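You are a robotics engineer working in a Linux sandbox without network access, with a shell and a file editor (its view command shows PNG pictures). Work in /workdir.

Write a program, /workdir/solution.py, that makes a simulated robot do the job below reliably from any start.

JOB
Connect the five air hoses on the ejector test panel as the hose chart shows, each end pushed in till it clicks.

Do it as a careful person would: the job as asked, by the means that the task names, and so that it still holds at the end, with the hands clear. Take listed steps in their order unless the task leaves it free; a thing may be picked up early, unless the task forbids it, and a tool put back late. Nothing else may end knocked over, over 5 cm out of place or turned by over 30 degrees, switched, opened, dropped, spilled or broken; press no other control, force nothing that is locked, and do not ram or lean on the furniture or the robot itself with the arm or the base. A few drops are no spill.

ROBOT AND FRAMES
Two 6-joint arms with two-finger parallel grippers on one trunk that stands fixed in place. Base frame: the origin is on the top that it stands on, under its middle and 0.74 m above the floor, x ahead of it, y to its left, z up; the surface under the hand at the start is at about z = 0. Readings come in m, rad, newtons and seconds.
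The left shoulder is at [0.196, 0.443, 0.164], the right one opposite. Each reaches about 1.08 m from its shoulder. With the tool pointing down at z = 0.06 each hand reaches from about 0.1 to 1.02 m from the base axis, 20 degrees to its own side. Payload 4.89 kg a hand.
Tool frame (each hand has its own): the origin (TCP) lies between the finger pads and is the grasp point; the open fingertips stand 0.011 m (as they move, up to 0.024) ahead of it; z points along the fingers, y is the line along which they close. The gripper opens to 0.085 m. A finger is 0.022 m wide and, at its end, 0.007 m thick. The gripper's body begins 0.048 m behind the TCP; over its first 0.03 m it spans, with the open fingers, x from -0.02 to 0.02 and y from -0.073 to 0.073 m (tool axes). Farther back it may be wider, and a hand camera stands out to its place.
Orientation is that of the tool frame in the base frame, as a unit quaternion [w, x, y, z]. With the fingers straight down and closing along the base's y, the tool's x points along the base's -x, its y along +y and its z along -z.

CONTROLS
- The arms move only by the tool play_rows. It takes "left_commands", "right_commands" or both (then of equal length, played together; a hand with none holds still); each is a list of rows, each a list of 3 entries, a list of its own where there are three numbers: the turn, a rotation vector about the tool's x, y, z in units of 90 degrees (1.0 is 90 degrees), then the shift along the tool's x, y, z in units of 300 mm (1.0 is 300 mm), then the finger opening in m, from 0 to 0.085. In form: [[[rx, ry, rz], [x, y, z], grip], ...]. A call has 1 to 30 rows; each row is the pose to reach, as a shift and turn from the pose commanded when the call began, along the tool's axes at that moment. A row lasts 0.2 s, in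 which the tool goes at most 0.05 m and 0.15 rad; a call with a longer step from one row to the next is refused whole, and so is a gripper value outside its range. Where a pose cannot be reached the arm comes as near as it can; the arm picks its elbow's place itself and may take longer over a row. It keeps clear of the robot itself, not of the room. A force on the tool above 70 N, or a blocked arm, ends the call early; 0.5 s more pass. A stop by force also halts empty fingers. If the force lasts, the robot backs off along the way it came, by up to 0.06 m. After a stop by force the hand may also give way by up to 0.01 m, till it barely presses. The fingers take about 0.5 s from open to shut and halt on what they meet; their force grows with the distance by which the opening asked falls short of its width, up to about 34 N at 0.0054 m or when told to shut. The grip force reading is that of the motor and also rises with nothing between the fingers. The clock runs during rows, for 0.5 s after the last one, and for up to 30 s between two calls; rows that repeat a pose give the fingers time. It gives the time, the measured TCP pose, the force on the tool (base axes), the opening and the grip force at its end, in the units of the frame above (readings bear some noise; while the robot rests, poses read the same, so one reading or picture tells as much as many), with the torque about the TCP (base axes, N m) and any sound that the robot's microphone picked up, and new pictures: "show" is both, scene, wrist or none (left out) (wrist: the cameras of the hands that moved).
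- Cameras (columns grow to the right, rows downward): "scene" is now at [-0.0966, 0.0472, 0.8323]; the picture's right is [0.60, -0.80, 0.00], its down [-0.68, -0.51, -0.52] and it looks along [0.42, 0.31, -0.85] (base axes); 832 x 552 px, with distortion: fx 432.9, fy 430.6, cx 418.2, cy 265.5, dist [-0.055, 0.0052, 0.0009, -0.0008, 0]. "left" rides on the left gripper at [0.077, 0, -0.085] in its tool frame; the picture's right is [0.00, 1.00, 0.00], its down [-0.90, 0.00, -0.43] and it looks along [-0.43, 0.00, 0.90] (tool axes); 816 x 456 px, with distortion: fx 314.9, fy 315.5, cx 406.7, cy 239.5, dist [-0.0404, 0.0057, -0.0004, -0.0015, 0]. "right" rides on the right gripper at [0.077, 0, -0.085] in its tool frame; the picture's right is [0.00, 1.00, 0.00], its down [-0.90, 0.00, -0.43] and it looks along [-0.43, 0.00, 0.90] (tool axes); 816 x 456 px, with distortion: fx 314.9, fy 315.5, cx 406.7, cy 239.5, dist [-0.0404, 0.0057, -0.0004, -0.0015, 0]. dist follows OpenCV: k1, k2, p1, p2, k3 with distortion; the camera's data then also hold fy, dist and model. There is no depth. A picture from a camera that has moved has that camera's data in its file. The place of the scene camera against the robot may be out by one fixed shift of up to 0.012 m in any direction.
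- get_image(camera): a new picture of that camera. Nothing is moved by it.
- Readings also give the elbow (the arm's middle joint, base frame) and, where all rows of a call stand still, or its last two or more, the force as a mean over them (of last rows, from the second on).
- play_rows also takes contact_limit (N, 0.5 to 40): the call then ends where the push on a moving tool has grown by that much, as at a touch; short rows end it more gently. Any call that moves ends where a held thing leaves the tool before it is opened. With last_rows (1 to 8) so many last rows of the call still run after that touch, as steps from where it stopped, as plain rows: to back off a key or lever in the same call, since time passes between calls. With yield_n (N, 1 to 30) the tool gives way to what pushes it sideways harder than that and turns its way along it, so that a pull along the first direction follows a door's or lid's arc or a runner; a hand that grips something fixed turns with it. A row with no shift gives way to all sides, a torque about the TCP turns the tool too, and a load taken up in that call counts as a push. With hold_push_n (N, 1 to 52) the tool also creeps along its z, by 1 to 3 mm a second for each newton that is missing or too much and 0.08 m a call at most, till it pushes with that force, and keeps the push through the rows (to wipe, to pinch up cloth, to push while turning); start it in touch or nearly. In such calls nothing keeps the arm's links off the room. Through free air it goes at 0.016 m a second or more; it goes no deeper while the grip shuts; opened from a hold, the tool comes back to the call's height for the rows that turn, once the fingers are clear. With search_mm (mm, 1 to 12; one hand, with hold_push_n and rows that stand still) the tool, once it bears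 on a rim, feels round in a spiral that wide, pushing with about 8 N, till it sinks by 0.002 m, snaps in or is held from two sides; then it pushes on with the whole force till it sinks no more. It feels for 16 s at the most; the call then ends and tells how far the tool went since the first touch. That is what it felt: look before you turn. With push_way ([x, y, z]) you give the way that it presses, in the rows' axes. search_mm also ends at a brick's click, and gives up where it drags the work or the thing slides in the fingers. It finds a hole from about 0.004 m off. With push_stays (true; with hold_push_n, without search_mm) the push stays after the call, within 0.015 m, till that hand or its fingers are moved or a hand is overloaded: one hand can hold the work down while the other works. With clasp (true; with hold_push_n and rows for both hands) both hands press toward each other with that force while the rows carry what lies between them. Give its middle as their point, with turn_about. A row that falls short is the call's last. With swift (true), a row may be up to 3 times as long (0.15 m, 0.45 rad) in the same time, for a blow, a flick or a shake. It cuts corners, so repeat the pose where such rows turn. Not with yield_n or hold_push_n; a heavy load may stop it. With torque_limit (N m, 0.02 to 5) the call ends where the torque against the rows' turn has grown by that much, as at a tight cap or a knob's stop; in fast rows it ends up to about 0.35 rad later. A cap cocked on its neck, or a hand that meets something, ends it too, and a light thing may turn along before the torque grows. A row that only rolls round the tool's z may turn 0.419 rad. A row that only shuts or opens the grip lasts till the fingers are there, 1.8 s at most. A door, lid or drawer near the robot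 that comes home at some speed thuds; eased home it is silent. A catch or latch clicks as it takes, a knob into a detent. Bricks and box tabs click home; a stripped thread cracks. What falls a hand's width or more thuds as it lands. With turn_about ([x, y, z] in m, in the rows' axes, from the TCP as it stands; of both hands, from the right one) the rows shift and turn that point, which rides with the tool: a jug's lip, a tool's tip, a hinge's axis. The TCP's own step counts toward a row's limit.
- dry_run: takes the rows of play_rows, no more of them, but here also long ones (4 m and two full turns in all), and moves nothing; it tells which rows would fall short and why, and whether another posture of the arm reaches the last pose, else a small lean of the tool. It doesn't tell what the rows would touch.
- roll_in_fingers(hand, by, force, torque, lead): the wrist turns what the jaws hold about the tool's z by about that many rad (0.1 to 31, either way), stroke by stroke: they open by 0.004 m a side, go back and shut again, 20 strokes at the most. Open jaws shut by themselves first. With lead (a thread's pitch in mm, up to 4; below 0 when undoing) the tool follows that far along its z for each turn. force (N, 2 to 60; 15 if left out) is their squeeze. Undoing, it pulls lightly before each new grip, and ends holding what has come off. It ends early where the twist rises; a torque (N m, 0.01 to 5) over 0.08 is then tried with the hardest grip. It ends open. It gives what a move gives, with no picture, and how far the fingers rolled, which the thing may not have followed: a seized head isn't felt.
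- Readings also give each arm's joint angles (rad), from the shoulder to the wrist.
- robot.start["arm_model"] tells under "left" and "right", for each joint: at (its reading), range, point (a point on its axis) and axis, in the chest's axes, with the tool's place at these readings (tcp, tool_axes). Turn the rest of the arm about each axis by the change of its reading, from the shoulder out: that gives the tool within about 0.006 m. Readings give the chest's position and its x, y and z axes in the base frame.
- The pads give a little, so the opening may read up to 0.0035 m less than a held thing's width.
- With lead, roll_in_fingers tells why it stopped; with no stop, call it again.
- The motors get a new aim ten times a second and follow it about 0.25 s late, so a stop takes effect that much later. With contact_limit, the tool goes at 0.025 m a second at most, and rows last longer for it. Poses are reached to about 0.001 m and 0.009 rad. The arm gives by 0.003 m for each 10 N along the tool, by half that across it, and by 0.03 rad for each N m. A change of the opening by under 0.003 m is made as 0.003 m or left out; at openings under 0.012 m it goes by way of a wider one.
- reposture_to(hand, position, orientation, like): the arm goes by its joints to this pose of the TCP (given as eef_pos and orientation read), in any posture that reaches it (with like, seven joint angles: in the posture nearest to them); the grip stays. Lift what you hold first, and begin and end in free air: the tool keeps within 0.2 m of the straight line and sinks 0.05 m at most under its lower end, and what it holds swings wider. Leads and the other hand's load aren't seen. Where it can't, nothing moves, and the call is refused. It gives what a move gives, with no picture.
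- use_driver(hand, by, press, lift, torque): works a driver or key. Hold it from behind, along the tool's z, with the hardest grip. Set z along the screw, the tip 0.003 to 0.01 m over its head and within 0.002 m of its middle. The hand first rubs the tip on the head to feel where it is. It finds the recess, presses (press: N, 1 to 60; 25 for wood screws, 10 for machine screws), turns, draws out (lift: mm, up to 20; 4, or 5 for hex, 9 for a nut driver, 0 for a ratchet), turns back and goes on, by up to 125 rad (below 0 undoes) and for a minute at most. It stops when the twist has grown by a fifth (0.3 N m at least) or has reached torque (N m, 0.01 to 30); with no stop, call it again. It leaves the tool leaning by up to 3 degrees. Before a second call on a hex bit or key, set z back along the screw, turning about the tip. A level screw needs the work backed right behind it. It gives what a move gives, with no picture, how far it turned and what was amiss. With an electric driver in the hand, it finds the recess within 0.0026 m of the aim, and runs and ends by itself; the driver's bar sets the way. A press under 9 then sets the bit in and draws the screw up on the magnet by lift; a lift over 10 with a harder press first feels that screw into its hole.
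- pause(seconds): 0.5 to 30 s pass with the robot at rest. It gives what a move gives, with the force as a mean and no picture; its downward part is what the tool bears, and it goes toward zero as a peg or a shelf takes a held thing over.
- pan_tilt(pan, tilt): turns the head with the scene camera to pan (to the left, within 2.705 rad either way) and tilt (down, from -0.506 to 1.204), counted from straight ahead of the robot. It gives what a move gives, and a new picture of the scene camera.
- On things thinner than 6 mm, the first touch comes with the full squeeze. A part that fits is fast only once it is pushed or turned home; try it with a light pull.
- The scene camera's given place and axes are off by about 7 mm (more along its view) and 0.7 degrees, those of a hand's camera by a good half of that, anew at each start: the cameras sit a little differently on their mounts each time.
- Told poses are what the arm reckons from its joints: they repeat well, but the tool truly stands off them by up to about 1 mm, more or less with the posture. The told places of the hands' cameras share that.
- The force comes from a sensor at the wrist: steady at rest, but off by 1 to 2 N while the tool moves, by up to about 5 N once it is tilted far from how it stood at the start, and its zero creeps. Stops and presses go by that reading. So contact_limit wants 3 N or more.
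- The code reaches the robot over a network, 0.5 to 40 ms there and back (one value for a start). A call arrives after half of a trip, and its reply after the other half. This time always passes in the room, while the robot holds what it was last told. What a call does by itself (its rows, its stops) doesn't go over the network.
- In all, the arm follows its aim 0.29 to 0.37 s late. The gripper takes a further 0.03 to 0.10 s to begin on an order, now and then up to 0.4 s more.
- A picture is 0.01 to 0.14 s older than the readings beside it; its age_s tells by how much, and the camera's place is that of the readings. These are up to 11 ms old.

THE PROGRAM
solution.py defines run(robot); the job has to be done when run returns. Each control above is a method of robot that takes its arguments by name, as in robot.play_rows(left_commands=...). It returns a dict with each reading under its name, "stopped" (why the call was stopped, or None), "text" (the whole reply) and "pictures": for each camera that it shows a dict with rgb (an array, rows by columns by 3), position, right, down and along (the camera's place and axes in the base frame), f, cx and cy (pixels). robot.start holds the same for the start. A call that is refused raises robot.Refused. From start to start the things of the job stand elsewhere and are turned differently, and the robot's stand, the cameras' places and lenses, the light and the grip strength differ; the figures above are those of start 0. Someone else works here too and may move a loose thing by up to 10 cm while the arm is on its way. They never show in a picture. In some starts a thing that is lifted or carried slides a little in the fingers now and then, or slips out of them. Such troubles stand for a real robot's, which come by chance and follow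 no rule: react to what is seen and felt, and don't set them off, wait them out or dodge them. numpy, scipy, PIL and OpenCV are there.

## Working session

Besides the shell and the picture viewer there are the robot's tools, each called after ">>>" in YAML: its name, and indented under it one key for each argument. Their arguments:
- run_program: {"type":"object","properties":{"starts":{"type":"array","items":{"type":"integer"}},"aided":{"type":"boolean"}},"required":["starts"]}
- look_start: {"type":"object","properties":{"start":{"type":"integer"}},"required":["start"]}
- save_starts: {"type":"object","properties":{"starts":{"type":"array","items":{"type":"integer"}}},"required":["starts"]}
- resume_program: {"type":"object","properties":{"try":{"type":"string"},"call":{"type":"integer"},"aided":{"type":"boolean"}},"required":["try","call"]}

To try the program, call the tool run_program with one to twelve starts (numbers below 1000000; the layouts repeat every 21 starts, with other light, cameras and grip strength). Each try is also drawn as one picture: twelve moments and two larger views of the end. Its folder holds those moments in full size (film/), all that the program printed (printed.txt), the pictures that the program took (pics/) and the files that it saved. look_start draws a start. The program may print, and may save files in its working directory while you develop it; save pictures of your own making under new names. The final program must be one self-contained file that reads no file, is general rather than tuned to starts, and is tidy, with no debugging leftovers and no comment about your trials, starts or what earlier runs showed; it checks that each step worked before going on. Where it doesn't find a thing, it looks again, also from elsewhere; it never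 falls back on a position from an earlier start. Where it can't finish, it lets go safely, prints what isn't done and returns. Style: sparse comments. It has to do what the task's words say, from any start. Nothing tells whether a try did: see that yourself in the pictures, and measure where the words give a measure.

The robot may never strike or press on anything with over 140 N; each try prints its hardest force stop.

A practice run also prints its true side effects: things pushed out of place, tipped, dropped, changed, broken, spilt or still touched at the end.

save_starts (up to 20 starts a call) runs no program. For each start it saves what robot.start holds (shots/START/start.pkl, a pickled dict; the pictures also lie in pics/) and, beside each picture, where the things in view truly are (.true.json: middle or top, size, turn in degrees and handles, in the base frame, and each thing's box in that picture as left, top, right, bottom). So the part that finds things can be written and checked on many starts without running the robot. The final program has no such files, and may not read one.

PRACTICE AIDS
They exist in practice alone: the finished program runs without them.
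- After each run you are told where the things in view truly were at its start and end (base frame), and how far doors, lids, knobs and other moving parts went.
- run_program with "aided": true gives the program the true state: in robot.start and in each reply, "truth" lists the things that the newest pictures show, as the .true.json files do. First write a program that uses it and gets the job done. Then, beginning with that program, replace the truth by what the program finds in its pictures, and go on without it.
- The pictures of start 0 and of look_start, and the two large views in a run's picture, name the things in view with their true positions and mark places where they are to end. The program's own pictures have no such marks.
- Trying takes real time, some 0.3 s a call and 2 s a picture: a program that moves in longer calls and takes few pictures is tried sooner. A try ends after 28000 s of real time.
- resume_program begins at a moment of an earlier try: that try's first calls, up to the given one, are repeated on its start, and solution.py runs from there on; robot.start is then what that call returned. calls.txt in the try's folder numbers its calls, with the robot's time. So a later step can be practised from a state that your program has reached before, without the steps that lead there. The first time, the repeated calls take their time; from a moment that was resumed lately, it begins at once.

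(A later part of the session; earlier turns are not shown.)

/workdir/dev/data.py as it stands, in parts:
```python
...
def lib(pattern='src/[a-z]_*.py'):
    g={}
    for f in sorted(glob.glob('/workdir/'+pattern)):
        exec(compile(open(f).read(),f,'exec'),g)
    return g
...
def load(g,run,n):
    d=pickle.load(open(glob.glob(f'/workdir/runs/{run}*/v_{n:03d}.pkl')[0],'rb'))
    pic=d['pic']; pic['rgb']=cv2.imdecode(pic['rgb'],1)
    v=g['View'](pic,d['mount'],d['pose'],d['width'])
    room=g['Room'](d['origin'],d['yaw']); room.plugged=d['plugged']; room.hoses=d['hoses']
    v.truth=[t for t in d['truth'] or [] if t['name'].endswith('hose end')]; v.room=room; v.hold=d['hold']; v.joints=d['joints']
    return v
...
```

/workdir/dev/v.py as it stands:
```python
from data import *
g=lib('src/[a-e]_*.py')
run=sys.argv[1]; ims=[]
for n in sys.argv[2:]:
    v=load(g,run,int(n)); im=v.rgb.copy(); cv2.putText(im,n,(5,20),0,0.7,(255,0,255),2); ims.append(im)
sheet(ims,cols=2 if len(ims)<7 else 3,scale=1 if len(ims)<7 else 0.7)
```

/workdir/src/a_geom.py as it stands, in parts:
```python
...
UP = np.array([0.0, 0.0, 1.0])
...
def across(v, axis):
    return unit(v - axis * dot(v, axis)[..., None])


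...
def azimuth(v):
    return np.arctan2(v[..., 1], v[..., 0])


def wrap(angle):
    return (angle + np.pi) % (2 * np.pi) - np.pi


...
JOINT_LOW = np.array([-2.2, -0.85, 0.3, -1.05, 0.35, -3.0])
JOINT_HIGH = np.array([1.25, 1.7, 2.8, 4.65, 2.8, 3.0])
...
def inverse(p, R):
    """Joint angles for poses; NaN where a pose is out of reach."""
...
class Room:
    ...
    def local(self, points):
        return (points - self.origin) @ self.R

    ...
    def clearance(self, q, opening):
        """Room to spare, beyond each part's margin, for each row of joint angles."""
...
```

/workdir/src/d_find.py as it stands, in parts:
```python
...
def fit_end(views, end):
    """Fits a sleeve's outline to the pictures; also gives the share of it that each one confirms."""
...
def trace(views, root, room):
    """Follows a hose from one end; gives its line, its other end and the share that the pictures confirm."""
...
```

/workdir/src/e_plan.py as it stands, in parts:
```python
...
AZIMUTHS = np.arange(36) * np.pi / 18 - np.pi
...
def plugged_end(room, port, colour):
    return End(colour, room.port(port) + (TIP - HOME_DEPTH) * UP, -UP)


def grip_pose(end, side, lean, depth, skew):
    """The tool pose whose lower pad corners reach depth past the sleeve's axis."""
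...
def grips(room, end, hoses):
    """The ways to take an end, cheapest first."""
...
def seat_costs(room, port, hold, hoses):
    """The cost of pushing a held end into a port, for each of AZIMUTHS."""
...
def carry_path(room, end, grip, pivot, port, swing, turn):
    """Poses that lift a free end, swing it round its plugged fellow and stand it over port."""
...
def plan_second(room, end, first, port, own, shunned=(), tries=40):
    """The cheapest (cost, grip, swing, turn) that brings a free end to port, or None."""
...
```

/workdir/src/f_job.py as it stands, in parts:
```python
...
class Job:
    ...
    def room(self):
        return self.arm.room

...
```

>>> run_program:
  starts: [0,1,2,3]
  aided: true

```text
start 0: the program ran to its end; ended at 176 s after 95 calls; force stops 0; side effects: none; picture: runs/015_start0/film.png
truly, at the start (base frame, m): black hose middle [0.442, 0.795, 0.004]; black hose end middle [0.309, 0.78, 0.007], turned -82.0 degrees; black hose end middle [0.575, 0.816, 0.007], turned -82.0 degrees; blue hose middle [0.296, 0.665, 0.004]; blue hose end middle [0.163, 0.687, 0.006], turned -98.0 degrees; blue hose end middle [0.429, 0.649, 0.006], turned -98.0 degrees; yellow hose middle [0.45, 0.725, 0.004]; yellow hose end middle [0.316, 0.721, 0.007], turned -87.0 degrees; yellow hose end middle [0.584, 0.735, 0.007], turned -87.0 degrees; blue hose middle [0.377, 0.142, 0.004]; blue hose end middle [0.243, 0.138, 0.006], turned -87.0 degrees; blue hose end middle [0.511, 0.152, 0.006], turned -87.0 degrees; yellow hose middle [0.31, 0.217, 0.004]; yellow hose end middle [0.179, 0.244, 0.007], turned -100.0 degrees; yellow hose end middle [0.443, 0.195, 0.007], turned -100.0 degrees; yellow cloth middle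 [0.344, -0.137, 0.021], its own corners [[0.382, -0.096, 0.055], [0.292, -0.062, 0.03], [0.294, -0.196, 0.005], [0.382, -0.23, 0.014]], 29% lying open
truly, at the end (base frame, m): black hose middle [0.442, 0.795, 0.004]; black hose end middle [0.575, 0.816, 0.007], turned -82.0 degrees; blue hose middle [0.296, 0.665, 0.004]; blue hose end middle [0.163, 0.687, 0.006], turned -98.0 degrees; blue hose end middle [0.429, 0.649, 0.006], turned -98.0 degrees; yellow hose middle [0.45, 0.725, 0.004]; yellow hose end middle [0.584, 0.735, 0.007], turned -87.0 degrees; blue hose middle [0.377, 0.142, 0.004]; blue hose end middle [0.243, 0.138, 0.006], turned -87.0 degrees; blue hose end middle [0.511, 0.152, 0.006], turned -87.0 degrees; yellow hose middle [0.236, 0.502, 0.097]; yellow hose end middle [0.27, 0.429, 0.069], turned 88.0 degrees; yellow hose end middle [0.2, 0.589, 0.016], turned -30.0 degrees; hose chart middle [0.642, 0.452, 0.133], turned -90.0 degrees; yellow cloth middle [0.344, -0.137, 0.021], its own corners [[0.382, -0.096, 0.055], [0.292, -0.062, 0.03], [0.294, -0.196, 0.005], [0.382, -0.23, 0.014]], 29% lying open; laundry tray middle [0.275, -0.205, 0.015], turned -90.0 degrees
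 0.4163  0.2482 -0.4816]
[42 96s p15]     peck 0.0000 0.0000
[46 101s p15]      push [0.1793 0.6074 1.6936] [ 0.17  0.1  -0.21] ()
[47 102s p15]      push [0.1793 0.8074 0.4936] [-0.12  0.15 -0.2 ] ()
[48 103s p15]      push [ 0.0386  0.3034 -1.0413] [-1.19 -1.1   1.99] ()
[49 104s p15]      push [-0.1613  0.181  -1.7413] [-0.78 -0.61  3.84] ()
[50 106s p15]      push [-0.1206  0.281  -2.4064] [-0.92 -0.62  5.88] ()
[51 107s p15]      push [-0.1107  0.1811 -3.5529] [-0.83 -0.75  7.9 ] ()
[52 108s p15]      push [-0.2105  0.0587 -4.0527] [ 0.89  0.99 10.34] ()
[53 109s p15]      push [-0.2698  0.3811 -4.5177] [-0.81 -0.26 11.63] ()
[54 111s p15]      push [-0.2597  0.2813 -5.0638] [-1.18 -0.58 14.06] ()
[55 112s p15]      push [-0.1696  0.2587 -5.3175] [ 0.16  1.01 15.28] ()
[56 113s p15]      push [-0.1699  0.3036 -5.8178] [ 1.82 -1.45 17.8 ] ()
[57 114s p15]       !! None (heard: snap) [0.2907 0.4287 0.0846]
[57 114s p15]      push [ 0.1893  0.2811 -9.4529] [-1.2  -0.63  9.98] (heard: snap)
yellow hose clicked into 2B
[60 118s p15]    rise 0 25 0.0000
[61 120s p15] STEP yellow 2B RIGHT BACK True
[67 130s p18]   traced 0.9630 [0.0786 0.4875 0.0912] [-0.7314  0.3022 -0.6113] err [-0.4 -2.5 -0.8] yaw 158/63.0 tilt 52.3/56
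the free end of the hose in 2B cannot be brought to RIGHT BACK
[67 130s p18] SETBACK the free end of the hose in 2B cannot be brought to RIGHT BACK
[68 133s p18] STEP yellow 2B RIGHT BACK True
[74 145s p21]   traced 1.0000 [0.0717 0.493  0.0862] [-0.8194  0.2512 -0.5152] err [-7.3  0.  -5.8] yaw 163/64.0 tilt 59.0/57
the free end of the hose in 2B cannot be brought to RIGHT BACK
[74 145s p21] SETBACK the free end of the hose in 2B cannot be brought to RIGHT BACK
[75 147s p21] STEP yellow 2B RIGHT BACK True
[81 157s p24]   traced 1.0000 [0.0853 0.498  0.1069] [-0.7886  0.1325 -0.6004] err [ 7.3  5.  14.9] yaw 170/62.0 tilt 53.1/57
the free end of the hose in 2B cannot be brought to RIGHT BACK
[81 157s p24] SETBACK the free end of the hose in 2B cannot be brought to RIGHT BACK
[82 158s p24] STEP yellow 2B RIGHT BACK True
[88 168s p27]   traced 0.8889 [0.2043 0.603  0.0257] [-0.0531  0.7806 -0.6228] err [ 4.3 14.   9.7] yaw 94/-30.0 tilt 51.5/33
[94 176s p30]   traced 1.0000 [0.2027 0.5925 0.0161] [-0.0889  0.6174 -0.7816] err [2.7 3.5 0.1] yaw 98/-30.0 tilt 38.6/33
the free end of the hose in 2B cannot be brought to RIGHT BACK
[94 176s p30] SETBACK the free end of the hose in 2B cannot be brought to RIGHT BACK
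[94 176s p30] DONE 1 setbacks 4

start 1: the program ran to its end; ended at 153 s after 86 calls; force stops 0; side effects: none; picture: runs/015_start1/film.png
truly, at the start (base frame, m): black hose middle [0.263, 0.656, 0.005]; black hose end middle [0.151, 0.582, 0.007], turned 123.0 degrees; black hose end middle [0.379, 0.723, 0.008], turned 120.0 degrees; blue hose middle [0.267, 0.654, 0.007]; blue hose end middle [0.158, 0.731, 0.006], turned -126.0 degrees; blue hose end middle [0.386, 0.59, 0.006], turned -117.0 degrees; yellow hose middle [0.343, 0.68, 0.009]; yellow hose end middle [0.214, 0.716, 0.007], turned -110.0 degrees; yellow hose end middle [0.475, 0.655, 0.006], turned -101.0 degrees; blue hose middle [0.499, 0.121, 0.004]; blue hose end middle [0.365, 0.121, 0.006], turned -89.0 degrees; blue hose end middle [0.633, 0.129, 0.006], turned -88.0 degrees; yellow hose middle [0.29, 0.132, 0.004]; yellow hose end middle [0.165, 0.18, 0.007], turned -109.0 degrees; yellow hose end middle [0.417, 0.089, 0.007], turned -109.0 degrees; yellow cloth middle [0.344, -0.187, 0.021], its own corners [[0.382, -0.146, 0.055], [0.292, -0.112, 0.03], [0.294, -0.246, 0.005], [0.382, -0.28, 0.014]], 29% lying open
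truly, at the end (base frame, m): black hose middle [0.263, 0.656, 0.005]; black hose end middle [0.151, 0.582, 0.007], turned 123.0 degrees; blue hose middle [0.267, 0.654, 0.007]; blue hose end middle [0.158, 0.731, 0.006], turned -126.0 degrees; yellow hose end middle [0.214, 0.716, 0.007], turned -110.0 degrees; blue hose middle [0.499, 0.121, 0.004]; blue hose end middle [0.365, 0.121, 0.006], turned -89.0 degrees; blue hose end middle [0.633, 0.129, 0.006], turned -88.0 degrees; yellow hose middle [0.226, 0.492, 0.1]; yellow hose end middle [0.27, 0.427, 0.069], turned 98.0 degrees; yellow hose end middle [0.177, 0.569, 0.016], turned -31.0 degrees; yellow cloth middle [0.344, -0.187, 0.021], its own corners [[0.382, -0.146, 0.055], [0.292, -0.112, 0.03], [0.294, -0.246, 0.005], [0.382, -0.28, 0.014]], 29% lying open; laundry tray middle [0.275, -0.255, 0.015], turned -90.0 degrees; blue cloth middle [0.219, -0.189, 0.02], its own corners [[0.287, -0.112, 0.009], [0.167, -0.113, 0.027], [0.14, -0.243, 0.03], [0.295, -0.252, 0.009]], 33% lying open
584 226.7713]
[40 86s p15]   seat 1B way 10.0000 mouth-port [-0.2449 -1.0915  0.4616]
[40 86s p15]     peck 0.0000 0.0000
[42 89s p15]      push [-0.3208  0.3361  1.7055] [-0.04 -0.09  0.03] ()
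[43 90s p15]      push [-0.2208  0.2361  0.6055] [-0.02 -0.16  0.14] ()
[44 91s p15]      push [-0.2032 -0.0526 -0.9494] [ 0.74 -0.75  1.37] ()
[45 92s p15]      push [-0.2109 -0.0737 -1.4518] [ 0.16 -0.45  2.27] ()
[46 94s p15]      push [-0.0798 -0.079  -2.4192] [-0.58 -0.08  4.68] ()
[47 95s p15]      push [-0.2485 -0.0843 -3.0865] [-1.08 -0.1   6.96] ()
[48 96s p15]      push [-0.2207  0.1211 -4.4528] [-1.65 -0.28  8.47] ()
[49 97s p15]      push [-0.1679  0.1738 -4.9133] [ 0.08 -2.6  10.31] ()
[50 98s p15]      push [-0.2207 -0.0789 -5.2528] [-1.    0.65 13.25] ()
[51 100s p15]      push [-0.2485  0.0157 -5.4865] [ 0.55 -1.02 14.31] ()
[52 101s p15]      push [-0.2183 -0.3098 -6.2116] [-1.34  0.79 16.9 ] ()
[53 102s p15]      push [-0.2308 -0.373  -6.4408] [ 0.23 -1.15 18.  ] ()
[54 103s p15]       !! None (heard: snap) [0.2856 0.4287 0.0861]
[54 103s p15]      push [-0.172  -0.1579 -9.7168] [ 1.52 -1.    9.19] (heard: snap)
yellow hose clicked into 1B
[57 107s p15]    rise 0 25 0.0000
[58 109s p15] STEP yellow 1B LEFT BACK True
[64 119s p18]   traced 1.0000 [0.1776 0.5713 0.0115] [-0.2275  0.4409 -0.8682] err [ 0.6  2.3 -4.5] yaw 117/-31.0 tilt 29.7/30
the free end of the hose in 1B cannot be brought to LEFT BACK
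[64 119s p18] SETBACK the free end of the hose in 1B cannot be brought to LEFT BACK
[65 121s p18] STEP yellow 1B LEFT BACK True
[71 132s p21]   traced 1.0000 [0.1778 0.5706 0.0133] [-0.2422  0.4396 -0.8649] err [ 0.8  1.6 -2.7] yaw 119/-31.0 tilt 30.1/30
the free end of the hose in 1B cannot be brought to LEFT BACK
[71 132s p21] SETBACK the free end of the hose in 1B cannot be brought to LEFT BACK
[72 134s p21] STEP yellow 1B LEFT BACK True
[78 143s p24]   traced 1.0000 [0.1781 0.5709 0.013 ] [-0.2076  0.4512 -0.868 ] err [ 1.1  1.9 -3. ] yaw 115/-31.0 tilt 29.8/30
the free end of the hose in 1B cannot be brought to LEFT BACK
[78 143s p24] SETBACK the free end of the hose in 1B cannot be brought to LEFT BACK
[79 144s p24] STEP yellow 1B LEFT BACK True
[85 153s p27]   traced 1.0000 [0.1766 0.5701 0.0114] [-0.2496  0.4378 -0.8637] err [-0.4  1.1 -4.6] yaw 120/-31.0 tilt 30.3/30
the free end of the hose in 1B cannot be brought to LEFT BACK
[85 153s p27] SETBACK the free end of the hose in 1B cannot be brought to LEFT BACK
[85 153s p27] DONE 1 setbacks 4

start 2: the program ran to its end; ended at 642 s after 381 calls; force stops 0; side effects: none; picture: runs/015_start2/film.png
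truly, at the start (base frame, m): black hose middle [0.301, 0.689, 0.007]; black hose end middle [0.203, 0.598, 0.007], turned -41.0 degrees; black hose end middle [0.395, 0.786, 0.007], turned -51.0 degrees; blue hose middle [0.444, 0.633, 0.004]; blue hose end middle [0.311, 0.61, 0.006], turned -79.0 degrees; blue hose end middle [0.575, 0.662, 0.006], turned -79.0 degrees; yellow hose middle [0.342, 0.694, 0.004]; yellow hose end middle [0.21, 0.721, 0.007], turned -100.0 degrees; yellow hose end middle [0.474, 0.675, 0.007], turned -99.0 degrees; blue hose middle [0.406, 0.098, 0.004]; blue hose end middle [0.277, 0.136, 0.006], turned -105.0 degrees; blue hose end middle [0.536, 0.067, 0.006], turned -105.0 degrees; yellow hose middle [0.276, 0.198, 0.004]; yellow hose end middle [0.142, 0.199, 0.007], turned -89.0 degrees; yellow hose end middle [0.41, 0.202, 0.007], turned -89.0 degrees; yellow cloth middle [0.344, -0.187, 0.021], its own corners [[0.382, -0.146, 0.055], [0.292, -0.112, 0.03], [0.294, -0.246, 0.005], [0.382, -0.28, 0.014]], 29% lying open
truly, at the end (base frame, m): black hose middle [0.286, 0.703, 0.006]; black hose end middle [0.39, 0.788, 0.006], turned 129.0 degrees; blue hose middle [0.398, 0.329, 0.095]; blue hose end middle [0.345, 0.268, 0.063], turned 28.0 degrees; blue hose end middle [0.462, 0.399, 0.016], turned -110.0 degrees; yellow hose middle [0.273, 0.482, 0.137]; yellow hose end middle [0.27, 0.426, 0.069], turned 88.0 degrees; blue hose middle [0.331, 0.483, 0.136]; blue hose end middle [0.32, 0.426, 0.069], turned 61.0 degrees; blue hose end middle [0.345, 0.537, 0.064], turned -84.0 degrees; yellow hose middle [0.269, 0.321, 0.137]; yellow hose end middle [0.27, 0.379, 0.069], turned 146.0 degrees; yellow hose end middle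 [0.275, 0.267, 0.064], turned -153.0 degrees; hose chart middle [0.642, 0.402, 0.133], turned -90.0 degrees; yellow cloth middle [0.344, -0.187, 0.021], its own corners [[0.382, -0.146, 0.055], [0.292, -0.112, 0.03], [0.294, -0.246, 0.005], [0.382, -0.28, 0.014]], 29% lying open; laundry tray middle [0.275, -0.255, 0.015], turned -90.0 degrees
 579s p84]    bore [402.5652 107.829 ] [401.5231 107.9003]
[335 579s p84]    bore [401.9474 220.5462] [401.7288 219.5875]
[335 579s p84]   seat RIGHT OUT way -50.0000 mouth-port [-0.0752 -0.4717  0.5682]
[335 579s p84]     peck 0.0000 0.0000
[338 583s p84]      push [0.2333 0.1576 1.254 ] [0.14 0.01 0.23] ()
[339 584s p84]      push [-0.1484 -0.057   0.1762] [-2.1   1.45  3.45] ()
[340 585s p84]      push [-0.4227  0.0298 -1.0728] [-1.03  0.83  3.85] ()
[341 587s p84]      push [-0.6227  0.1298 -1.4728] [-1.09  0.72  5.63] ()
[342 588s p84]      push [-0.2861 -0.001  -2.3588] [-1.3   0.69  7.22] ()
[343 589s p84]      push [-0.3526  0.2254 -3.2289] [-1.66  0.52  8.37] ()
[344 590s p84]      push [-0.3061  0.2716 -3.693 ] [-0.52 -0.66 10.17] ()
[345 591s p84]      push [-0.3726 -0.0019 -4.2633] [-0.69 -0.66 13.05] ()
[346 592s p84]      push [-0.3383  0.2501 -5.081 ] [ 0.21  1.77 16.1 ] ()
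[347 594s p84]      push [-0.2254  0.213  -5.3052] [-1.36  0.17 17.61] ()
[348 595s p84]       !! None (heard: snap) [0.3565 0.2543 0.0821]
[348 595s p84]      push [-0.4061  0.1716 -8.793 ] [-1.03 -0.3   9.85] (heard: snap)
blue hose clicked into RIGHT OUT
[351 599s p84]    rise 0 25 0.0000
[352 601s p84] STEP blue RIGHT OUT 2A True
[358 607s p87]   traced 0.9630 [0.4646 0.3992 0.0135] [ 0.3009  0.4001 -0.8657] err [ 2.6  0.2 -2.5] yaw 53/-110.0 tilt 30.0/32
the free end of the hose in RIGHT OUT cannot be brought to 2A
[358 607s p87] SETBACK the free end of the hose in RIGHT OUT cannot be brought to 2A
[359 609s p87] STEP blue RIGHT OUT 2A True
[365 616s p90]   traced 0.9630 [0.4674 0.4004 0.0121] [ 0.4789  0.4232 -0.7691] err [ 5.4  1.4 -3.9] yaw 41/-110.0 tilt 39.7/32
the free end of the hose in RIGHT OUT cannot be brought to 2A
[365 616s p90] SETBACK the free end of the hose in RIGHT OUT cannot be brought to 2A
[366 617s p90] STEP blue RIGHT OUT 2A True
[372 627s p93]   traced 1.0000 [0.4647 0.4008 0.0114] [ 0.3902  0.4126 -0.8231] err [ 2.7  1.8 -4.6] yaw 47/-110.0 tilt 34.6/32
the free end of the hose in RIGHT OUT cannot be brought to 2A
[372 627s p93] SETBACK the free end of the hose in RIGHT OUT cannot be brought to 2A
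[373 628s p93] STEP blue RIGHT OUT 2A True
[380 642s p96]   traced 1.0000 [0.465  0.4026 0.0145] [ 0.3751  0.451  -0.8099] err [ 3.   3.6 -1.5] yaw 50/-110.0 tilt 35.9/32
the free end of the hose in RIGHT OUT cannot be brought to 2A
[380 642s p96] SETBACK the free end of the hose in RIGHT OUT cannot be brought to 2A
[380 642s p96] DONE 7 setbacks 4

start 3: the program ran to its end; ended at 365 s after 207 calls; force stops 0; side effects: none; picture: runs/015_start3/film.png
truly, at the start (base frame, m): black hose middle [0.262, 0.686, 0.005]; black hose end middle [0.13, 0.66, 0.006], turned -79.0 degrees; black hose end middle [0.393, 0.714, 0.007], turned -81.0 degrees; blue hose middle [0.361, 0.635, 0.004]; blue hose end middle [0.227, 0.633, 0.006], turned -88.0 degrees; blue hose end middle [0.495, 0.643, 0.006], turned -88.0 degrees; yellow hose middle [0.362, 0.707, 0.004]; yellow hose end middle [0.229, 0.728, 0.006], turned -100.0 degrees; yellow hose end middle [0.495, 0.7, 0.006], turned -92.0 degrees; blue hose middle [0.285, 0.148, 0.004]; blue hose end middle [0.155, 0.18, 0.006], turned -104.0 degrees; blue hose end middle [0.418, 0.129, 0.006], turned -98.0 degrees; yellow hose middle [0.338, 0.161, 0.007]; yellow hose end middle [0.204, 0.151, 0.007], turned 90.0 degrees; yellow hose end middle [0.472, 0.166, 0.007], turned 93.0 degrees; yellow cloth middle [0.344, -0.187, 0.021], its own corners [[0.382, -0.146, 0.055], [0.292, -0.112, 0.03], [0.294, -0.246, 0.005], [0.382, -0.28, 0.014]], 29% lying open
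truly, at the end (base frame, m): black hose middle [0.279, 0.713, 0.006]; black hose end middle [0.155, 0.66, 0.007], turned 111.0 degrees; black hose end middle [0.403, 0.763, 0.007], turned 115.0 degrees; blue hose middle [0.361, 0.635, 0.004]; blue hose end middle [0.227, 0.633, 0.006], turned -88.0 degrees; blue hose end middle [0.495, 0.643, 0.006], turned -88.0 degrees; yellow hose middle [0.248, 0.454, 0.105]; yellow hose end middle [0.224, 0.545, 0.025], turned 124.0 degrees; yellow hose end middle [0.27, 0.379, 0.069], turned -82.0 degrees; blue hose middle [0.285, 0.148, 0.004]; blue hose end middle [0.154, 0.179, 0.007], turned -103.0 degrees; blue hose end middle [0.418, 0.127, 0.007], turned -98.0 degrees; yellow hose middle [0.274, 0.485, 0.136]; yellow hose end middle [0.275, 0.538, 0.063], turned -108.0 degrees; yellow hose end middle [0.271, 0.426, 0.069], turned 128.0 degrees; hose chart middle [0.642, 0.402, 0.133], turned -90.0 degrees
[ 0.9993 -0.0317 -0.0185] (1.0000, 0.7963, 0.8727) err [0.4 0.9 0.9] yaw -2/-92.0 tilt 88.9/90
[165 293s p48]   closed 0.0128 35.7000 [0.37 3.88 0.12] [ 0.     -0.0001 -0.0001]
[165 293s p48]   hold ([-0.0037  0.      0.0246], 0.6149)
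[166 293s p49]    held err [-0.6 -0.6 -0.3] yaw -2/-91.0 tilt 90.0/90
[167 294s p49]    rise 0 25 0.0000
[170 313s p50]    flop blob [-0.1163  0.1204 -0.0352] 0.0872
[170 313s p50]   flop 2.3387 43.9957 (true flop 43 reach 0.178 dz -0.038) err [ 0.  -0.  -0.3] yaw -180/-171.0 tilt 0.4/1
[170 313s p50]   plan first (1.0895, 2B, 0.0000)
[175 324s p52]    held err [ 0.3 -0.   0.1] yaw 121/-80.0 tilt 0.1/2 (true flop -17 reach 0.182 dz 0.154, true flop -92 reach 0.157 dz -0.034, true flop -90 reach 0.046 dz -0.028)
[175 324s p52]    bore [405.3585 114.5524] [407.0371 114.4178]
[175 324s p52]    bore [407.2102 230.5447] [408.426  230.5209]
[175 324s p52]   seat 2B way 0.0000 mouth-port [-0.0709  0.771  -0.0171]
[175 324s p52]     peck 0.0000 0.0000
[179 329s p52]      push [-0.0055  0.7294  0.8788] [ 0.23 -0.32 -0.32] ()
[180 330s p52]      push [-0.1055  0.8294 -0.2212] [ 0.08  0.1  -0.02] ()
[181 331s p52]      push [-0.074   0.6292 -0.6884] [-0.24 -0.76  2.43] ()
[182 333s p52]      push [ 0.4591 -0.7186 -0.7546] [-0.09 -3.81  6.67] ()
[183 334s p52]      push [ 0.3952 -1.0284 -2.3206] [ 1.99 -2.75  6.51] ()
[184 335s p52]      push [ 0.5681 -0.9614 -2.8118] [-1.24 -1.38  9.31] ()
[185 336s p52]      push [ 0.2673 -1.1925 -3.912 ] [ 0.37  0.57 10.2 ] ()
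[186 337s p52]      push [ 0.2582 -1.1609 -4.3554] [ 1.75 -1.88 12.39] ()
[187 338s p52]      push [ 0.5311 -0.9603 -4.6454] [-1.83 -1.1  14.07] ()
[188 340s p52]      push [ 0.531  -0.9929 -5.1455] [-0.61  0.32 16.25] ()
[189 341s p52]      push [ 0.3308 -1.0141 -5.4454] [-0.64  0.59 17.28] ()
[190 342s p52]       !! None (heard: snap) [0.2875 0.3786 0.0871]
[190 342s p52]      push [ 0.4572 -1.2133 -9.0554] [0.5  1.11 8.92] (heard: snap)
yellow hose clicked into 2B
[193 346s p52]    rise 0 25 0.0000
[194 348s p52] STEP yellow 2B RIGHT BACK True
[200 355s p55]   traced 0.7778 [0.1019 0.4775 0.0887] [-0.5712  0.6295 -0.5268] err [-1.1  1.5 -3.3] yaw 132/-137.0 tilt 58.2/56
[206 365s p58]   traced 1.0000 [0.1004 0.4799 0.0881] [-0.5779  0.6584 -0.4823] err [-0.6  1.9 -3.9] yaw 131/-136.0 tilt 61.2/57
the free end of the hose in 2B cannot be brought to RIGHT BACK
[206 365s p58] SETBACK the free end of the hose in 2B cannot be brought to RIGHT BACK
[206 365s p58] DONE 3 setbacks 4
```

```bash
cd /workdir; for d in runs/015*; do echo "== $d"; grep -E "flop |plan|held err.*flop|SETBACK|arc|grip |seat|closed" $d/printed.txt | grep -v blob| cut -c1-190 | awk '!/SETBACK.*cannot/'; done
```

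```text
== runs/015_start0
[22 44s p10]   grip 0.9159 [0.1936 0.2416 0.0279] lean 0.9600 depth 0.0057 skew 0.0000 roll [0.     0.0002 1.    ] back [0.     0.0002 1.    ]
[29 54s p11]   closed 0.0128 34.0000 [ 0.83 -0.42  3.57] [ 0.      0.     -0.0001]
[35 75s p13]   flop -0.7623 56.3254 (true flop 55 reach 0.169 dz -0.033) err [ 0.3  0.9 -0.2] yaw -16/170.0 tilt 0.3/1
[35 75s p13]   plan first (1.2598, 2B, 0.0000)
[42 96s p15]    held err [0.6 0.4 0.4] yaw -19/89.0 tilt 0.5/2 (true flop -18 reach 0.193 dz -0.003)
[42 96s p15]   seat 2B way 0.0000 mouth-port [ 0.4163  0.2482 -0.4816]
== runs/015_start1
[22 43s p10]   grip 0.5700 [0.1808 0.1753 0.0228] lean 0.6100 depth 0.0057 skew 0.0000 roll [0.0001 0.0003 1.    ] back [0.0001 0.0003 1.    ]
[29 54s p11]   closed 0.0127 39.2000 [-0.89 -1.04  0.43] [0.0002 0.     0.0002]
[35 74s p13]   flop -0.0603 -83.4525 (true flop -78 reach 0.181 dz -0.019) err [-0.6  0.9 -1.3] yaw 90/-11.0 tilt 0.2/1
[35 74s p13]   plan first (0.1892, 1B, 0.1745)
[40 86s p15]    held err [-0.9 -0.8 -1.5] yaw 103/98.0 tilt 0.4/1 (true flop -78 reach 0.179 dz -0.018)
[40 86s p15]   seat 1B way 10.0000 mouth-port [-0.2449 -1.0915  0.4616]
== runs/015_start2
[22 43s p10]   grip 0.6452 [0.1609 0.1986 0.0234] lean 0.6100 depth 0.0057 skew 0.0000 roll [ 0. -0.  1.] back [ 0. -0.  1.]
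[29 53s p11]   closed 0.0128 33.5000 [-0.9   0.1   1.08] [ 0.     -0.0001 -0.0001]
[34 72s p13]   flop 0.2213 22.6823 (true flop 23 reach 0.167 dz -0.043) err [ 0.9 -0.6  0.5] yaw -23/-105.0 tilt 0.1/1
[34 72s p13]   plan first (0.1371, 2B, 1.0472)
[40 86s p15]    held err [-0.3 -0.1  0.2] yaw -33/146.0 tilt 0.2/1 (true flop 22 reach 0.171 dz -0.044)
[40 86s p15]   seat 2B way 60.0000 mouth-port [ 0.3684 -0.1889  0.1457]
[65 119s p18]   plan second 0.3217 (0.1637, 0.1493)
[69 126s p20]   plan second 0.2545 (0.1610, 0.1417)
[69 126s p20]   grip 0.1296 [0.2512 0.2082 0.0378] lean 0.6100 depth 0.0095 skew 0.0000 roll [-0.1218 -0.8557  0.5029] back [-0.1218 -0.8557  0.5029]
[75 134s p21]   closed 0.0128 33.1000 [-0.61  0.13  0.54] [ 0.001  -0.0008 -0.0002]
[82 144s p24]   seat RIGHT BACK way -89.9884 mouth-port [-0.1778  0.0342  0.1857]
[106 172s p27]   arc [0.0133 0.0075 0.0081] [ 1.1534 -2.1072 -5.2144]
[117 198s p32]   grip 0.5700 [0.4578 0.6782 0.0234] lean 0.6100 depth 0.0057 skew 0.0000 roll [0.     0.0002 1.    ] back [0.     0.0002 1.    ]
[124 210s p33]   closed 0.0128 32.6000 [ 1.15 -1.07  1.37] [ 0.0006 -0.0003  0.    ]
[130 231s p35]   flop 3.0484 84.6597 (true flop 82 reach 0.178 dz -0.022) err [-0.4  1.1 -1.6] yaw -52/179.0 tilt 0.2/1
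[130 231s p35]   plan first (8.4411, LEFT BACK, 2.0944)
[136 248s p37]    held err [ 1.1 -0.2 -2.2] yaw -36/30.0 tilt 0.3/1 (true flop 21 reach 0.171 dz -0.049, true flop -32 reach 0.159 dz -0.020)
[136 248s p37]   seat LEFT BACK way 120.0000 mouth-port [0.0666 0.393  0.3608]
[163 284s p40]   plan second 4.0447 (-1.0370, 0.2634)
[167 291s p42]   plan second 4.2145 (-1.0288, 0.1031)
[167 291s p42]   grip 0.6738 [0.4292 0.4403 0.0375] lean 0.7850 depth 0.0095 skew 0.0000 roll [ 0.8251 -0.1921  0.5313] back [ 0.8251 -0.1921  0.5313]
[172 298s p43]   closed 0.0128 32.5000 [ 0.18 -0.2   1.46] [ 0.     -0.0001  0.    ]
[180 312s p46]   seat 1B way -10.0132 mouth-port [-0.1146 -0.6486  0.263 ]
[206 346s p49]   arc [0.003  0.0042 0.0072] [ 2.3074 -2.8885 -3.4526]
[216 364s p54]   grip 0.5700 [0.2952 0.1318 0.0234] lean 0.6100 depth 0.0057 skew 0.0000 roll [0.0001 0.0002 1.    ] back [0.0001 0.0002 1.    ]
[223 374s p55]   closed 0.0128 32.9000 [-1.69  0.68  0.97] [ 0.0007  0.0008 -0.0001]
[229 396s p57]   flop 1.0051 -82.4145 (true flop -78 reach 0.163 dz -0.065) err [0.2 0.6 0.9] yaw -125/40.0 tilt 0.4/2
[229 396s p57]   plan first (0.1246, 1A, -0.3491)
[234 404s p59]    held err [0.1 0.1 0.6] yaw -48/60.0 tilt 0.1/1 (true flop -67 reach 0.183 dz -0.089, true flop -77 reach 0.171 dz -0.059)
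[234 404s p59]   seat 1A way -20.0000 mouth-port [-0.182  -0.3731  0.2463]
[259 437s p62]   plan second 0.2224 (-0.0096, -0.0349)
[263 446s p64]   plan second 0.3264 (-0.0285, -0.0087)
[263 446s p64]   grip 0.1252 [0.3552 0.5985 0.0377] lean 0.6100 depth 0.0095 skew 0.0000 roll [0.1405 0.8376 0.5278] back [0.1405 0.8376 0.5278]
[270 456s p65]   closed 0.0128 32.7000 [0.21 0.09 0.68] [0.0001 0.0001 0.    ]
[277 465s p68]   seat LEFT OUT way 79.8921 mouth-port [ 0.0954 -0.171   0.2252]
[300 498s p71]   arc [0.0019 0.0058 0.0071] [ 2.671   1.3381 -4.8905]
[317 537s p79]   grip 0.6378 [0.3303 0.6139 0.0234] lean 0.6100 depth 0.0057 skew 0.0000 roll [ 0.     -0.0002  1.    ] back [ 0.     -0.0002  1.    ]
[324 548s p80]   closed 0.0128 32.5000 [-0.71 -0.29  2.31] [0. 0. 0.]
[330 570s p82]   flop 1.4558 -86.5908 (true flop -83 reach 0.171 dz -0.048) err [ 0.2 -0.3  0.8] yaw -93/68.0 tilt 0.2/1
[330 570s p82]   plan first (1.7672, RIGHT OUT, -0.8727)
[335 579s p84]    held err [ 0.4 -0.3  0.4] yaw -133/28.0 tilt 0.4/1 (true flop -80 reach 0.176 dz -0.048, true flop -31 reach 0.160 dz -0.022)
[335 579s p84]   seat RIGHT OUT way -50.0000 mouth-port [-0.0752 -0.4717  0.5682]
== runs/015_start3
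[23 49s p10]   grip 0.7100 [0.4554 0.1657 0.0258] lean 0.7850 depth 0.0057 skew 0.0000 roll [ 0.     -0.0001  1.    ] back [ 0.     -0.0001  1.    ]
[30 60s p11]   closed 0.0128 35.3000 [0.2  3.39 0.74] [-0.0001  0.      0.    ]
[36 82s p13]   flop -1.3732 -78.6800 (true flop -77 reach 0.171 dz -0.048) err [-0.5  0.  -0.5] yaw -138/-43.0 tilt 0.4/1
[36 82s p13]   plan first (0.1860, 1B, -0.1745)
[42 97s p15]    held err [ 0.1  0.4 -0.2] yaw -98/128.0 tilt 0.3/3 (true flop -53 reach 0.169 dz -0.060)
[42 97s p15]   seat 1B way -10.0000 mouth-port [ 0.0414  0.6054 -0.0776]
[81 151s p24]   plan second 0.1803 (-0.2969, -0.2896)
[85 160s p26]   plan second 0.2678 (-0.2697, -0.1533)
[85 160s p26]   grip 0.0037 [0.2284 0.6032 0.0409] lean 0.6100 depth 0.0095 skew 0.0000 roll [-0.1288  0.8354  0.5343] back [-0.1288  0.8354  0.5343]
[87 164s p27] SETBACK the yellow end has moved
[96 183s p30]   plan second 1.7700 (-0.2503, -0.1680)
[100 188s p32]   plan second 1.8146 (-0.2541, -0.1522)
[100 188s p32]   grip 0.0400 [0.2315 0.6029 0.038 ] lean 0.6100 depth 0.0095 skew 0.0000 roll [-0.1278  0.8352  0.535 ] back [-0.1278  0.8352  0.535 ]
[107 198s p33]   closed 0.0128 35.6000 [-0.12  0.65 -0.06] [0. 0. 0.]
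[114 208s p36]   seat LEFT BACK way 89.8817 mouth-port [-0.4016  0.2555 -0.1093]
[141 246s p39]   arc [0.0022 0.0072 0.0055] [-1.2137  0.2593 -2.01  ]
[158 283s p47]   grip 0.6552 [0.4777 0.7015 0.0239] lean 0.6100 depth 0.0057 skew 0.0000 roll [0. 0. 1.] back [0. 0. 1.]
[165 293s p48]   closed 0.0128 35.7000 [0.37 3.88 0.12] [ 0.     -0.0001 -0.0001]
[170 313s p50]   flop 2.3387 43.9957 (true flop 43 reach 0.178 dz -0.038) err [ 0.  -0.  -0.3] yaw -180/-171.0 tilt 0.4/1
[170 313s p50]   plan first (1.0895, 2B, 0.0000)
[175 324s p52]    held err [ 0.3 -0.   0.1] yaw 121/-80.0 tilt 0.1/2 (true flop -17 reach 0.182 dz 0.154, true flop -92 reach 0.157 dz -0.034, true flop -90 reach 0.046 dz -0.028)
[175 324s p52]   seat 2B way 0.0000 mouth-port [-0.0709  0.771  -0.0171]
```

```bash
cd /workdir/dev; cat > t12.py <<'EOF'
from data import *
import time
g=lib('src/[a-e]_*.py'); globals().update(g)
np.set_printoptions(precision=3,suppress=True,linewidth=200)
for run,ns,first,port,colour in [('015_start1',(16,17,18),'1B','LEFT BACK','yellow'),('015_start2',(85,86,87),'RIGHT OUT','2A','blue'),('015_start0',(28,29,30),'2B','RIGHT BACK','yellow')]:
    vs=[load(g,run,n) for n in ns]; room=vs[0].room; room.hoses.pop(first)
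    own,end,share=trace(vs,plugged_end(room,first,colour),room)
    fe,sh=fit_end(vs,fit_end(vs,end)[0]); print(run,end,fe,sh)
    for e in (end,fe):
        gs=grips(room,e,[]); print(len(gs),[(round(x.cost,2),np.round(x.roll,2),x.hold.lean) for x in gs[:3]])
        print(plan_second(room,e,first,port,[])  and plan_second(room,e,first,port,[])[::2], plan_second(room,e,first,port,[],tries=2000) and plan_second(room,e,first,port,[],tries=2000)[::2])
        if gs: print(np.degrees(AZIMUTHS[np.isfinite(seat_costs(room,port,gs[0].hold,[]))]))
EOF
OMP_NUM_THREADS=1 python t12.py; python v.py 015_start0 13 14 15 17
```

```text
015_start1 End(colour='yellow', centre=array([0.178, 0.571, 0.011]), axis=array([-0.227,  0.441, -0.868])) End(colour='yellow', centre=array([0.177, 0.569, 0.015]), axis=array([-0.293,  0.422, -0.858])) [np.float64(0.6857142857142857), np.float64(0.7021276595744681), np.float64(0.9736842105263158)]
49 [(np.float64(0.09), array([0.1 , 0.9 , 0.43]), np.float64(0.61)), (np.float64(0.14), array([-0.15,  0.86,  0.48]), np.float64(0.785)), (np.float64(0.14), array([0.1 , 0.9 , 0.43]), np.float64(0.785))]
None None
[-70. -60. -50. -40. -30. -20. -10.   0.  10.  20.  30.  40.  90. 100. 110. 120. 130.]
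53 [(np.float64(0.01), array([-0.01,  0.9 ,  0.44]), np.float64(0.61)), (np.float64(0.14), array([-0.26,  0.83,  0.5 ]), np.float64(0.785)), (np.float64(0.14), array([-0.01,  0.9 ,  0.44]), np.float64(0.785))]
None None
[-70. -60. -50. -40. -30. -20. -10.   0.  10.  20.  30.  40.  90. 100. 110. 120. 130.]
015_start2 End(colour='blue', centre=array([0.465, 0.399, 0.013]), axis=array([ 0.301,  0.4  , -0.866])) End(colour='blue', centre=array([0.463, 0.399, 0.015]), axis=array([ 0.347,  0.408, -0.844])) [np.float64(1.0), np.float64(0.9791666666666666), np.float64(0.8301886792452831)]
79 [(np.float64(0.0), array([0.52, 0.69, 0.5 ]), np.float64(0.61)), (np.float64(0.0), array([0.71, 0.51, 0.48]), np.float64(0.61)), (np.float64(0.0), array([0.3 , 0.82, 0.48]), np.float64(0.61))]
None (np.float64(6.906164678231569), np.float64(0.9505024555978601))
[-110. -100.  -90.  -80.  -70.  -60.  -50.  -40.  -30.  -20.  -10.    0.   90.]
81 [(np.float64(0.0), array([0.55, 0.64, 0.54]), np.float64(0.61)), (np.float64(0.0), array([0.73, 0.45, 0.52]), np.float64(0.61)), (np.float64(0.0), array([0.33, 0.79, 0.52]), np.float64(0.61))]
None (np.float64(6.881486129400498), np.float64(0.9499826110681084))
[-110. -100.  -90.  -80.  -70.  -60.  -50.  -40.  -30.  -20.  -10.    0.   90.]
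015_start0 End(colour='yellow', centre=array([0.202, 0.59 , 0.014]), axis=array([-0.117,  0.589, -0.799])) End(colour='yellow', centre=array([0.201, 0.589, 0.017]), axis=array([-0.202,  0.491, -0.847])) [np.float64(0.972972972972973), np.float64(0.0), np.float64(0.9615384615384616)]
0 []
None None
0 []
None None
```

View /workdir/dev/m1.png

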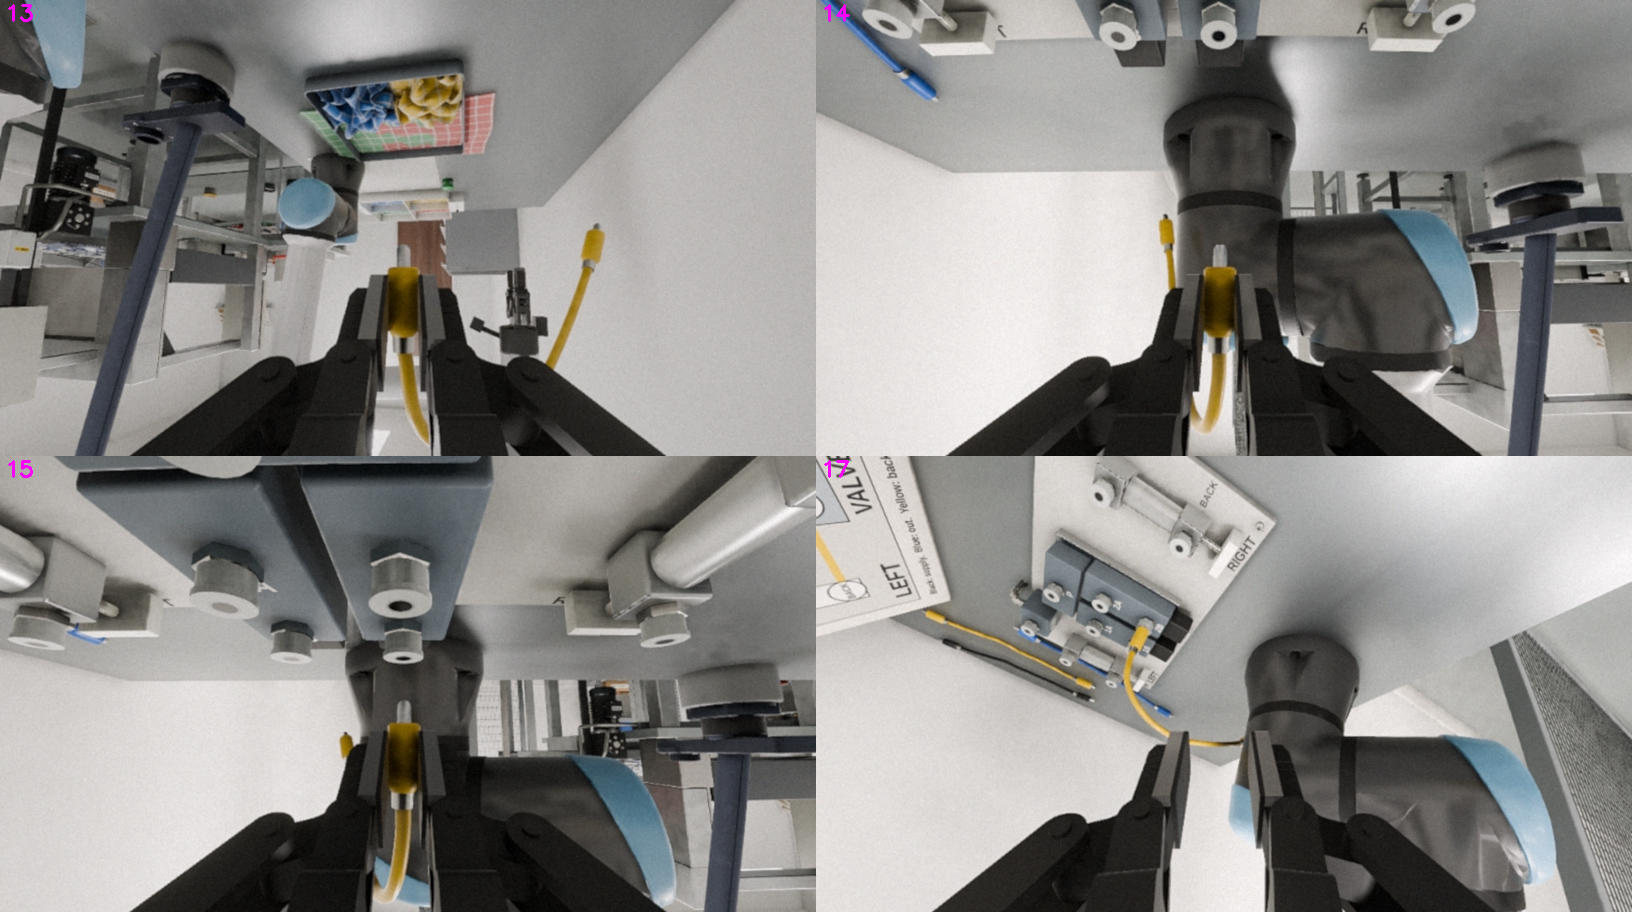

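```bash
cd /workdir/dev; cat > t13.py <<'EOF'
from data import *
import time
g=lib('src/[a-e]_*.py'); globals().update(g)
np.set_printoptions(precision=3,suppress=True,linewidth=200)
for run,ns,first,port,colour in [('015_start1',(16,17,18),'1B','LEFT BACK','yellow'),('015_start0',(28,29,30),'2B','RIGHT BACK','yellow')]:
    vs=[load(g,run,n) for n in ns]; room=vs[0].room; room.hoses.pop(first)
    own,end,share=trace(vs,plugged_end(room,first,colour),room)
    e,sh=fit_end(vs,fit_end(vs,end)[0])
    gs=grips(room,e,[])
    if gs:
        gr=gs[0]; pivot=room.port(first)
        sw=wrap(azimuth(room.port(port)-pivot)-azimuth(e.centre-pivot))
        path=carry_path(room,e,gr,pivot,port,sw,0.0)
        for p,R in path:
            q=inverse(p,R); print(p,q,room.clearance(q[None],0.014))
    else:
        top=across(UP,e.axis)
        for roll in np.arange(12)*np.pi/6:
            side=top*np.cos(roll)+np.cross(e.axis,top)*np.sin(roll)
            p,R,c=grip_pose(e,side,0.61,0.0095,0.0); q=inverse(p,R); print(side,q,room.clearance(q[None],0.026))
        print(room.local(e.centre))
t=time.process_time(); grips(room,e,[]); print(time.process_time()-t)
q=np.random.uniform(JOINT_LOW,JOINT_HIGH,(10000,6)); t=time.process_time(); room.clearance(q,0.02); print(time.process_time()-t)
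EOF
OMP_NUM_THREADS=1 python t13.py
```

```text
[0.182 0.573 0.044] [-1.359 -0.4    2.69   2.072  1.765 -2.747] [0.017]
[0.182 0.573 0.05 ] [-1.359 -0.423  2.678  2.036  1.765 -2.747] [0.021]
[0.182 0.573 0.057] [-1.359 -0.444  2.665  2.002  1.765 -2.747] [0.025]
[0.183 0.572 0.065] [-1.412 -0.456  2.633  1.916  1.724 -2.811] [0.029]
[0.183 0.571 0.074] [-1.46  -0.456  2.6    1.834  1.688 -2.872] [0.034]
[0.184 0.57  0.082] [-1.503 -0.448  2.567  1.755  1.656 -2.93 ] [0.038]
[0.184 0.569 0.09 ] [-1.543 -0.433  2.534  1.681  1.628 -2.985] [0.042]
[0.185 0.568 0.098] [nan nan nan nan nan nan] [-1.]
[0.186 0.567 0.107] [nan nan nan nan nan nan] [-1.]
[0.186 0.566 0.115] [nan nan nan nan nan nan] [-1.]
[0.2   0.568 0.115] [nan nan nan nan nan nan] [-1.]
[0.214 0.568 0.115] [nan nan nan nan nan nan] [-1.]
[0.227 0.567 0.115] [nan nan nan nan nan nan] [-1.]
[0.24  0.565 0.115] [-1.452 -0.278  2.393  1.514  1.457 -2.977] [0.026]
[0.252 0.562 0.115] [-1.411 -0.268  2.387  1.523  1.434 -2.943] [0.029]
[0.263 0.557 0.115] [-1.373 -0.26   2.383  1.531  1.412 -2.911] [0.034]
[0.273 0.551 0.115] [-1.337 -0.256  2.381  1.539  1.392 -2.881] [0.036]
[-0.322  0.783  0.531] [-1.562 -0.579  2.789  2.164  1.551 -2.743] [-0.01]
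[0.183 0.869 0.46 ] [-1.225 -0.271  2.653  2.196  1.795 -2.824] [-0.013]
[0.64  0.721 0.266] [-0.965 -0.069  2.562  2.141  2.017 -2.962] [-0.018]
[0.925 0.38  0.   ] [nan nan nan nan nan nan] [-1.]
[ 0.962 -0.062 -0.266] [-0.569  0.191  2.576  2.171  2.427  2.882] [-0.018]
[ 0.742 -0.488 -0.46 ] [-0.426  0.3    2.703  2.468  2.617  2.471] [-0.037]
[ 0.322 -0.783 -0.531] [nan nan nan nan nan nan] [-1.]
[-0.183 -0.869 -0.46 ] [nan nan nan nan nan nan] [-1.]
[-0.64  -0.721 -0.266] [nan nan nan nan nan nan] [-1.]
[-0.925 -0.38  -0.   ] [nan nan nan nan nan nan] [-1.]
[-0.962  0.062  0.266] [nan nan nan nan nan nan] [-1.]
[-0.742  0.488  0.46 ] [nan nan nan nan nan nan] [-1.]
[-0.169  0.136  0.016]
0.009302279999999996
0.43835581999999995
```

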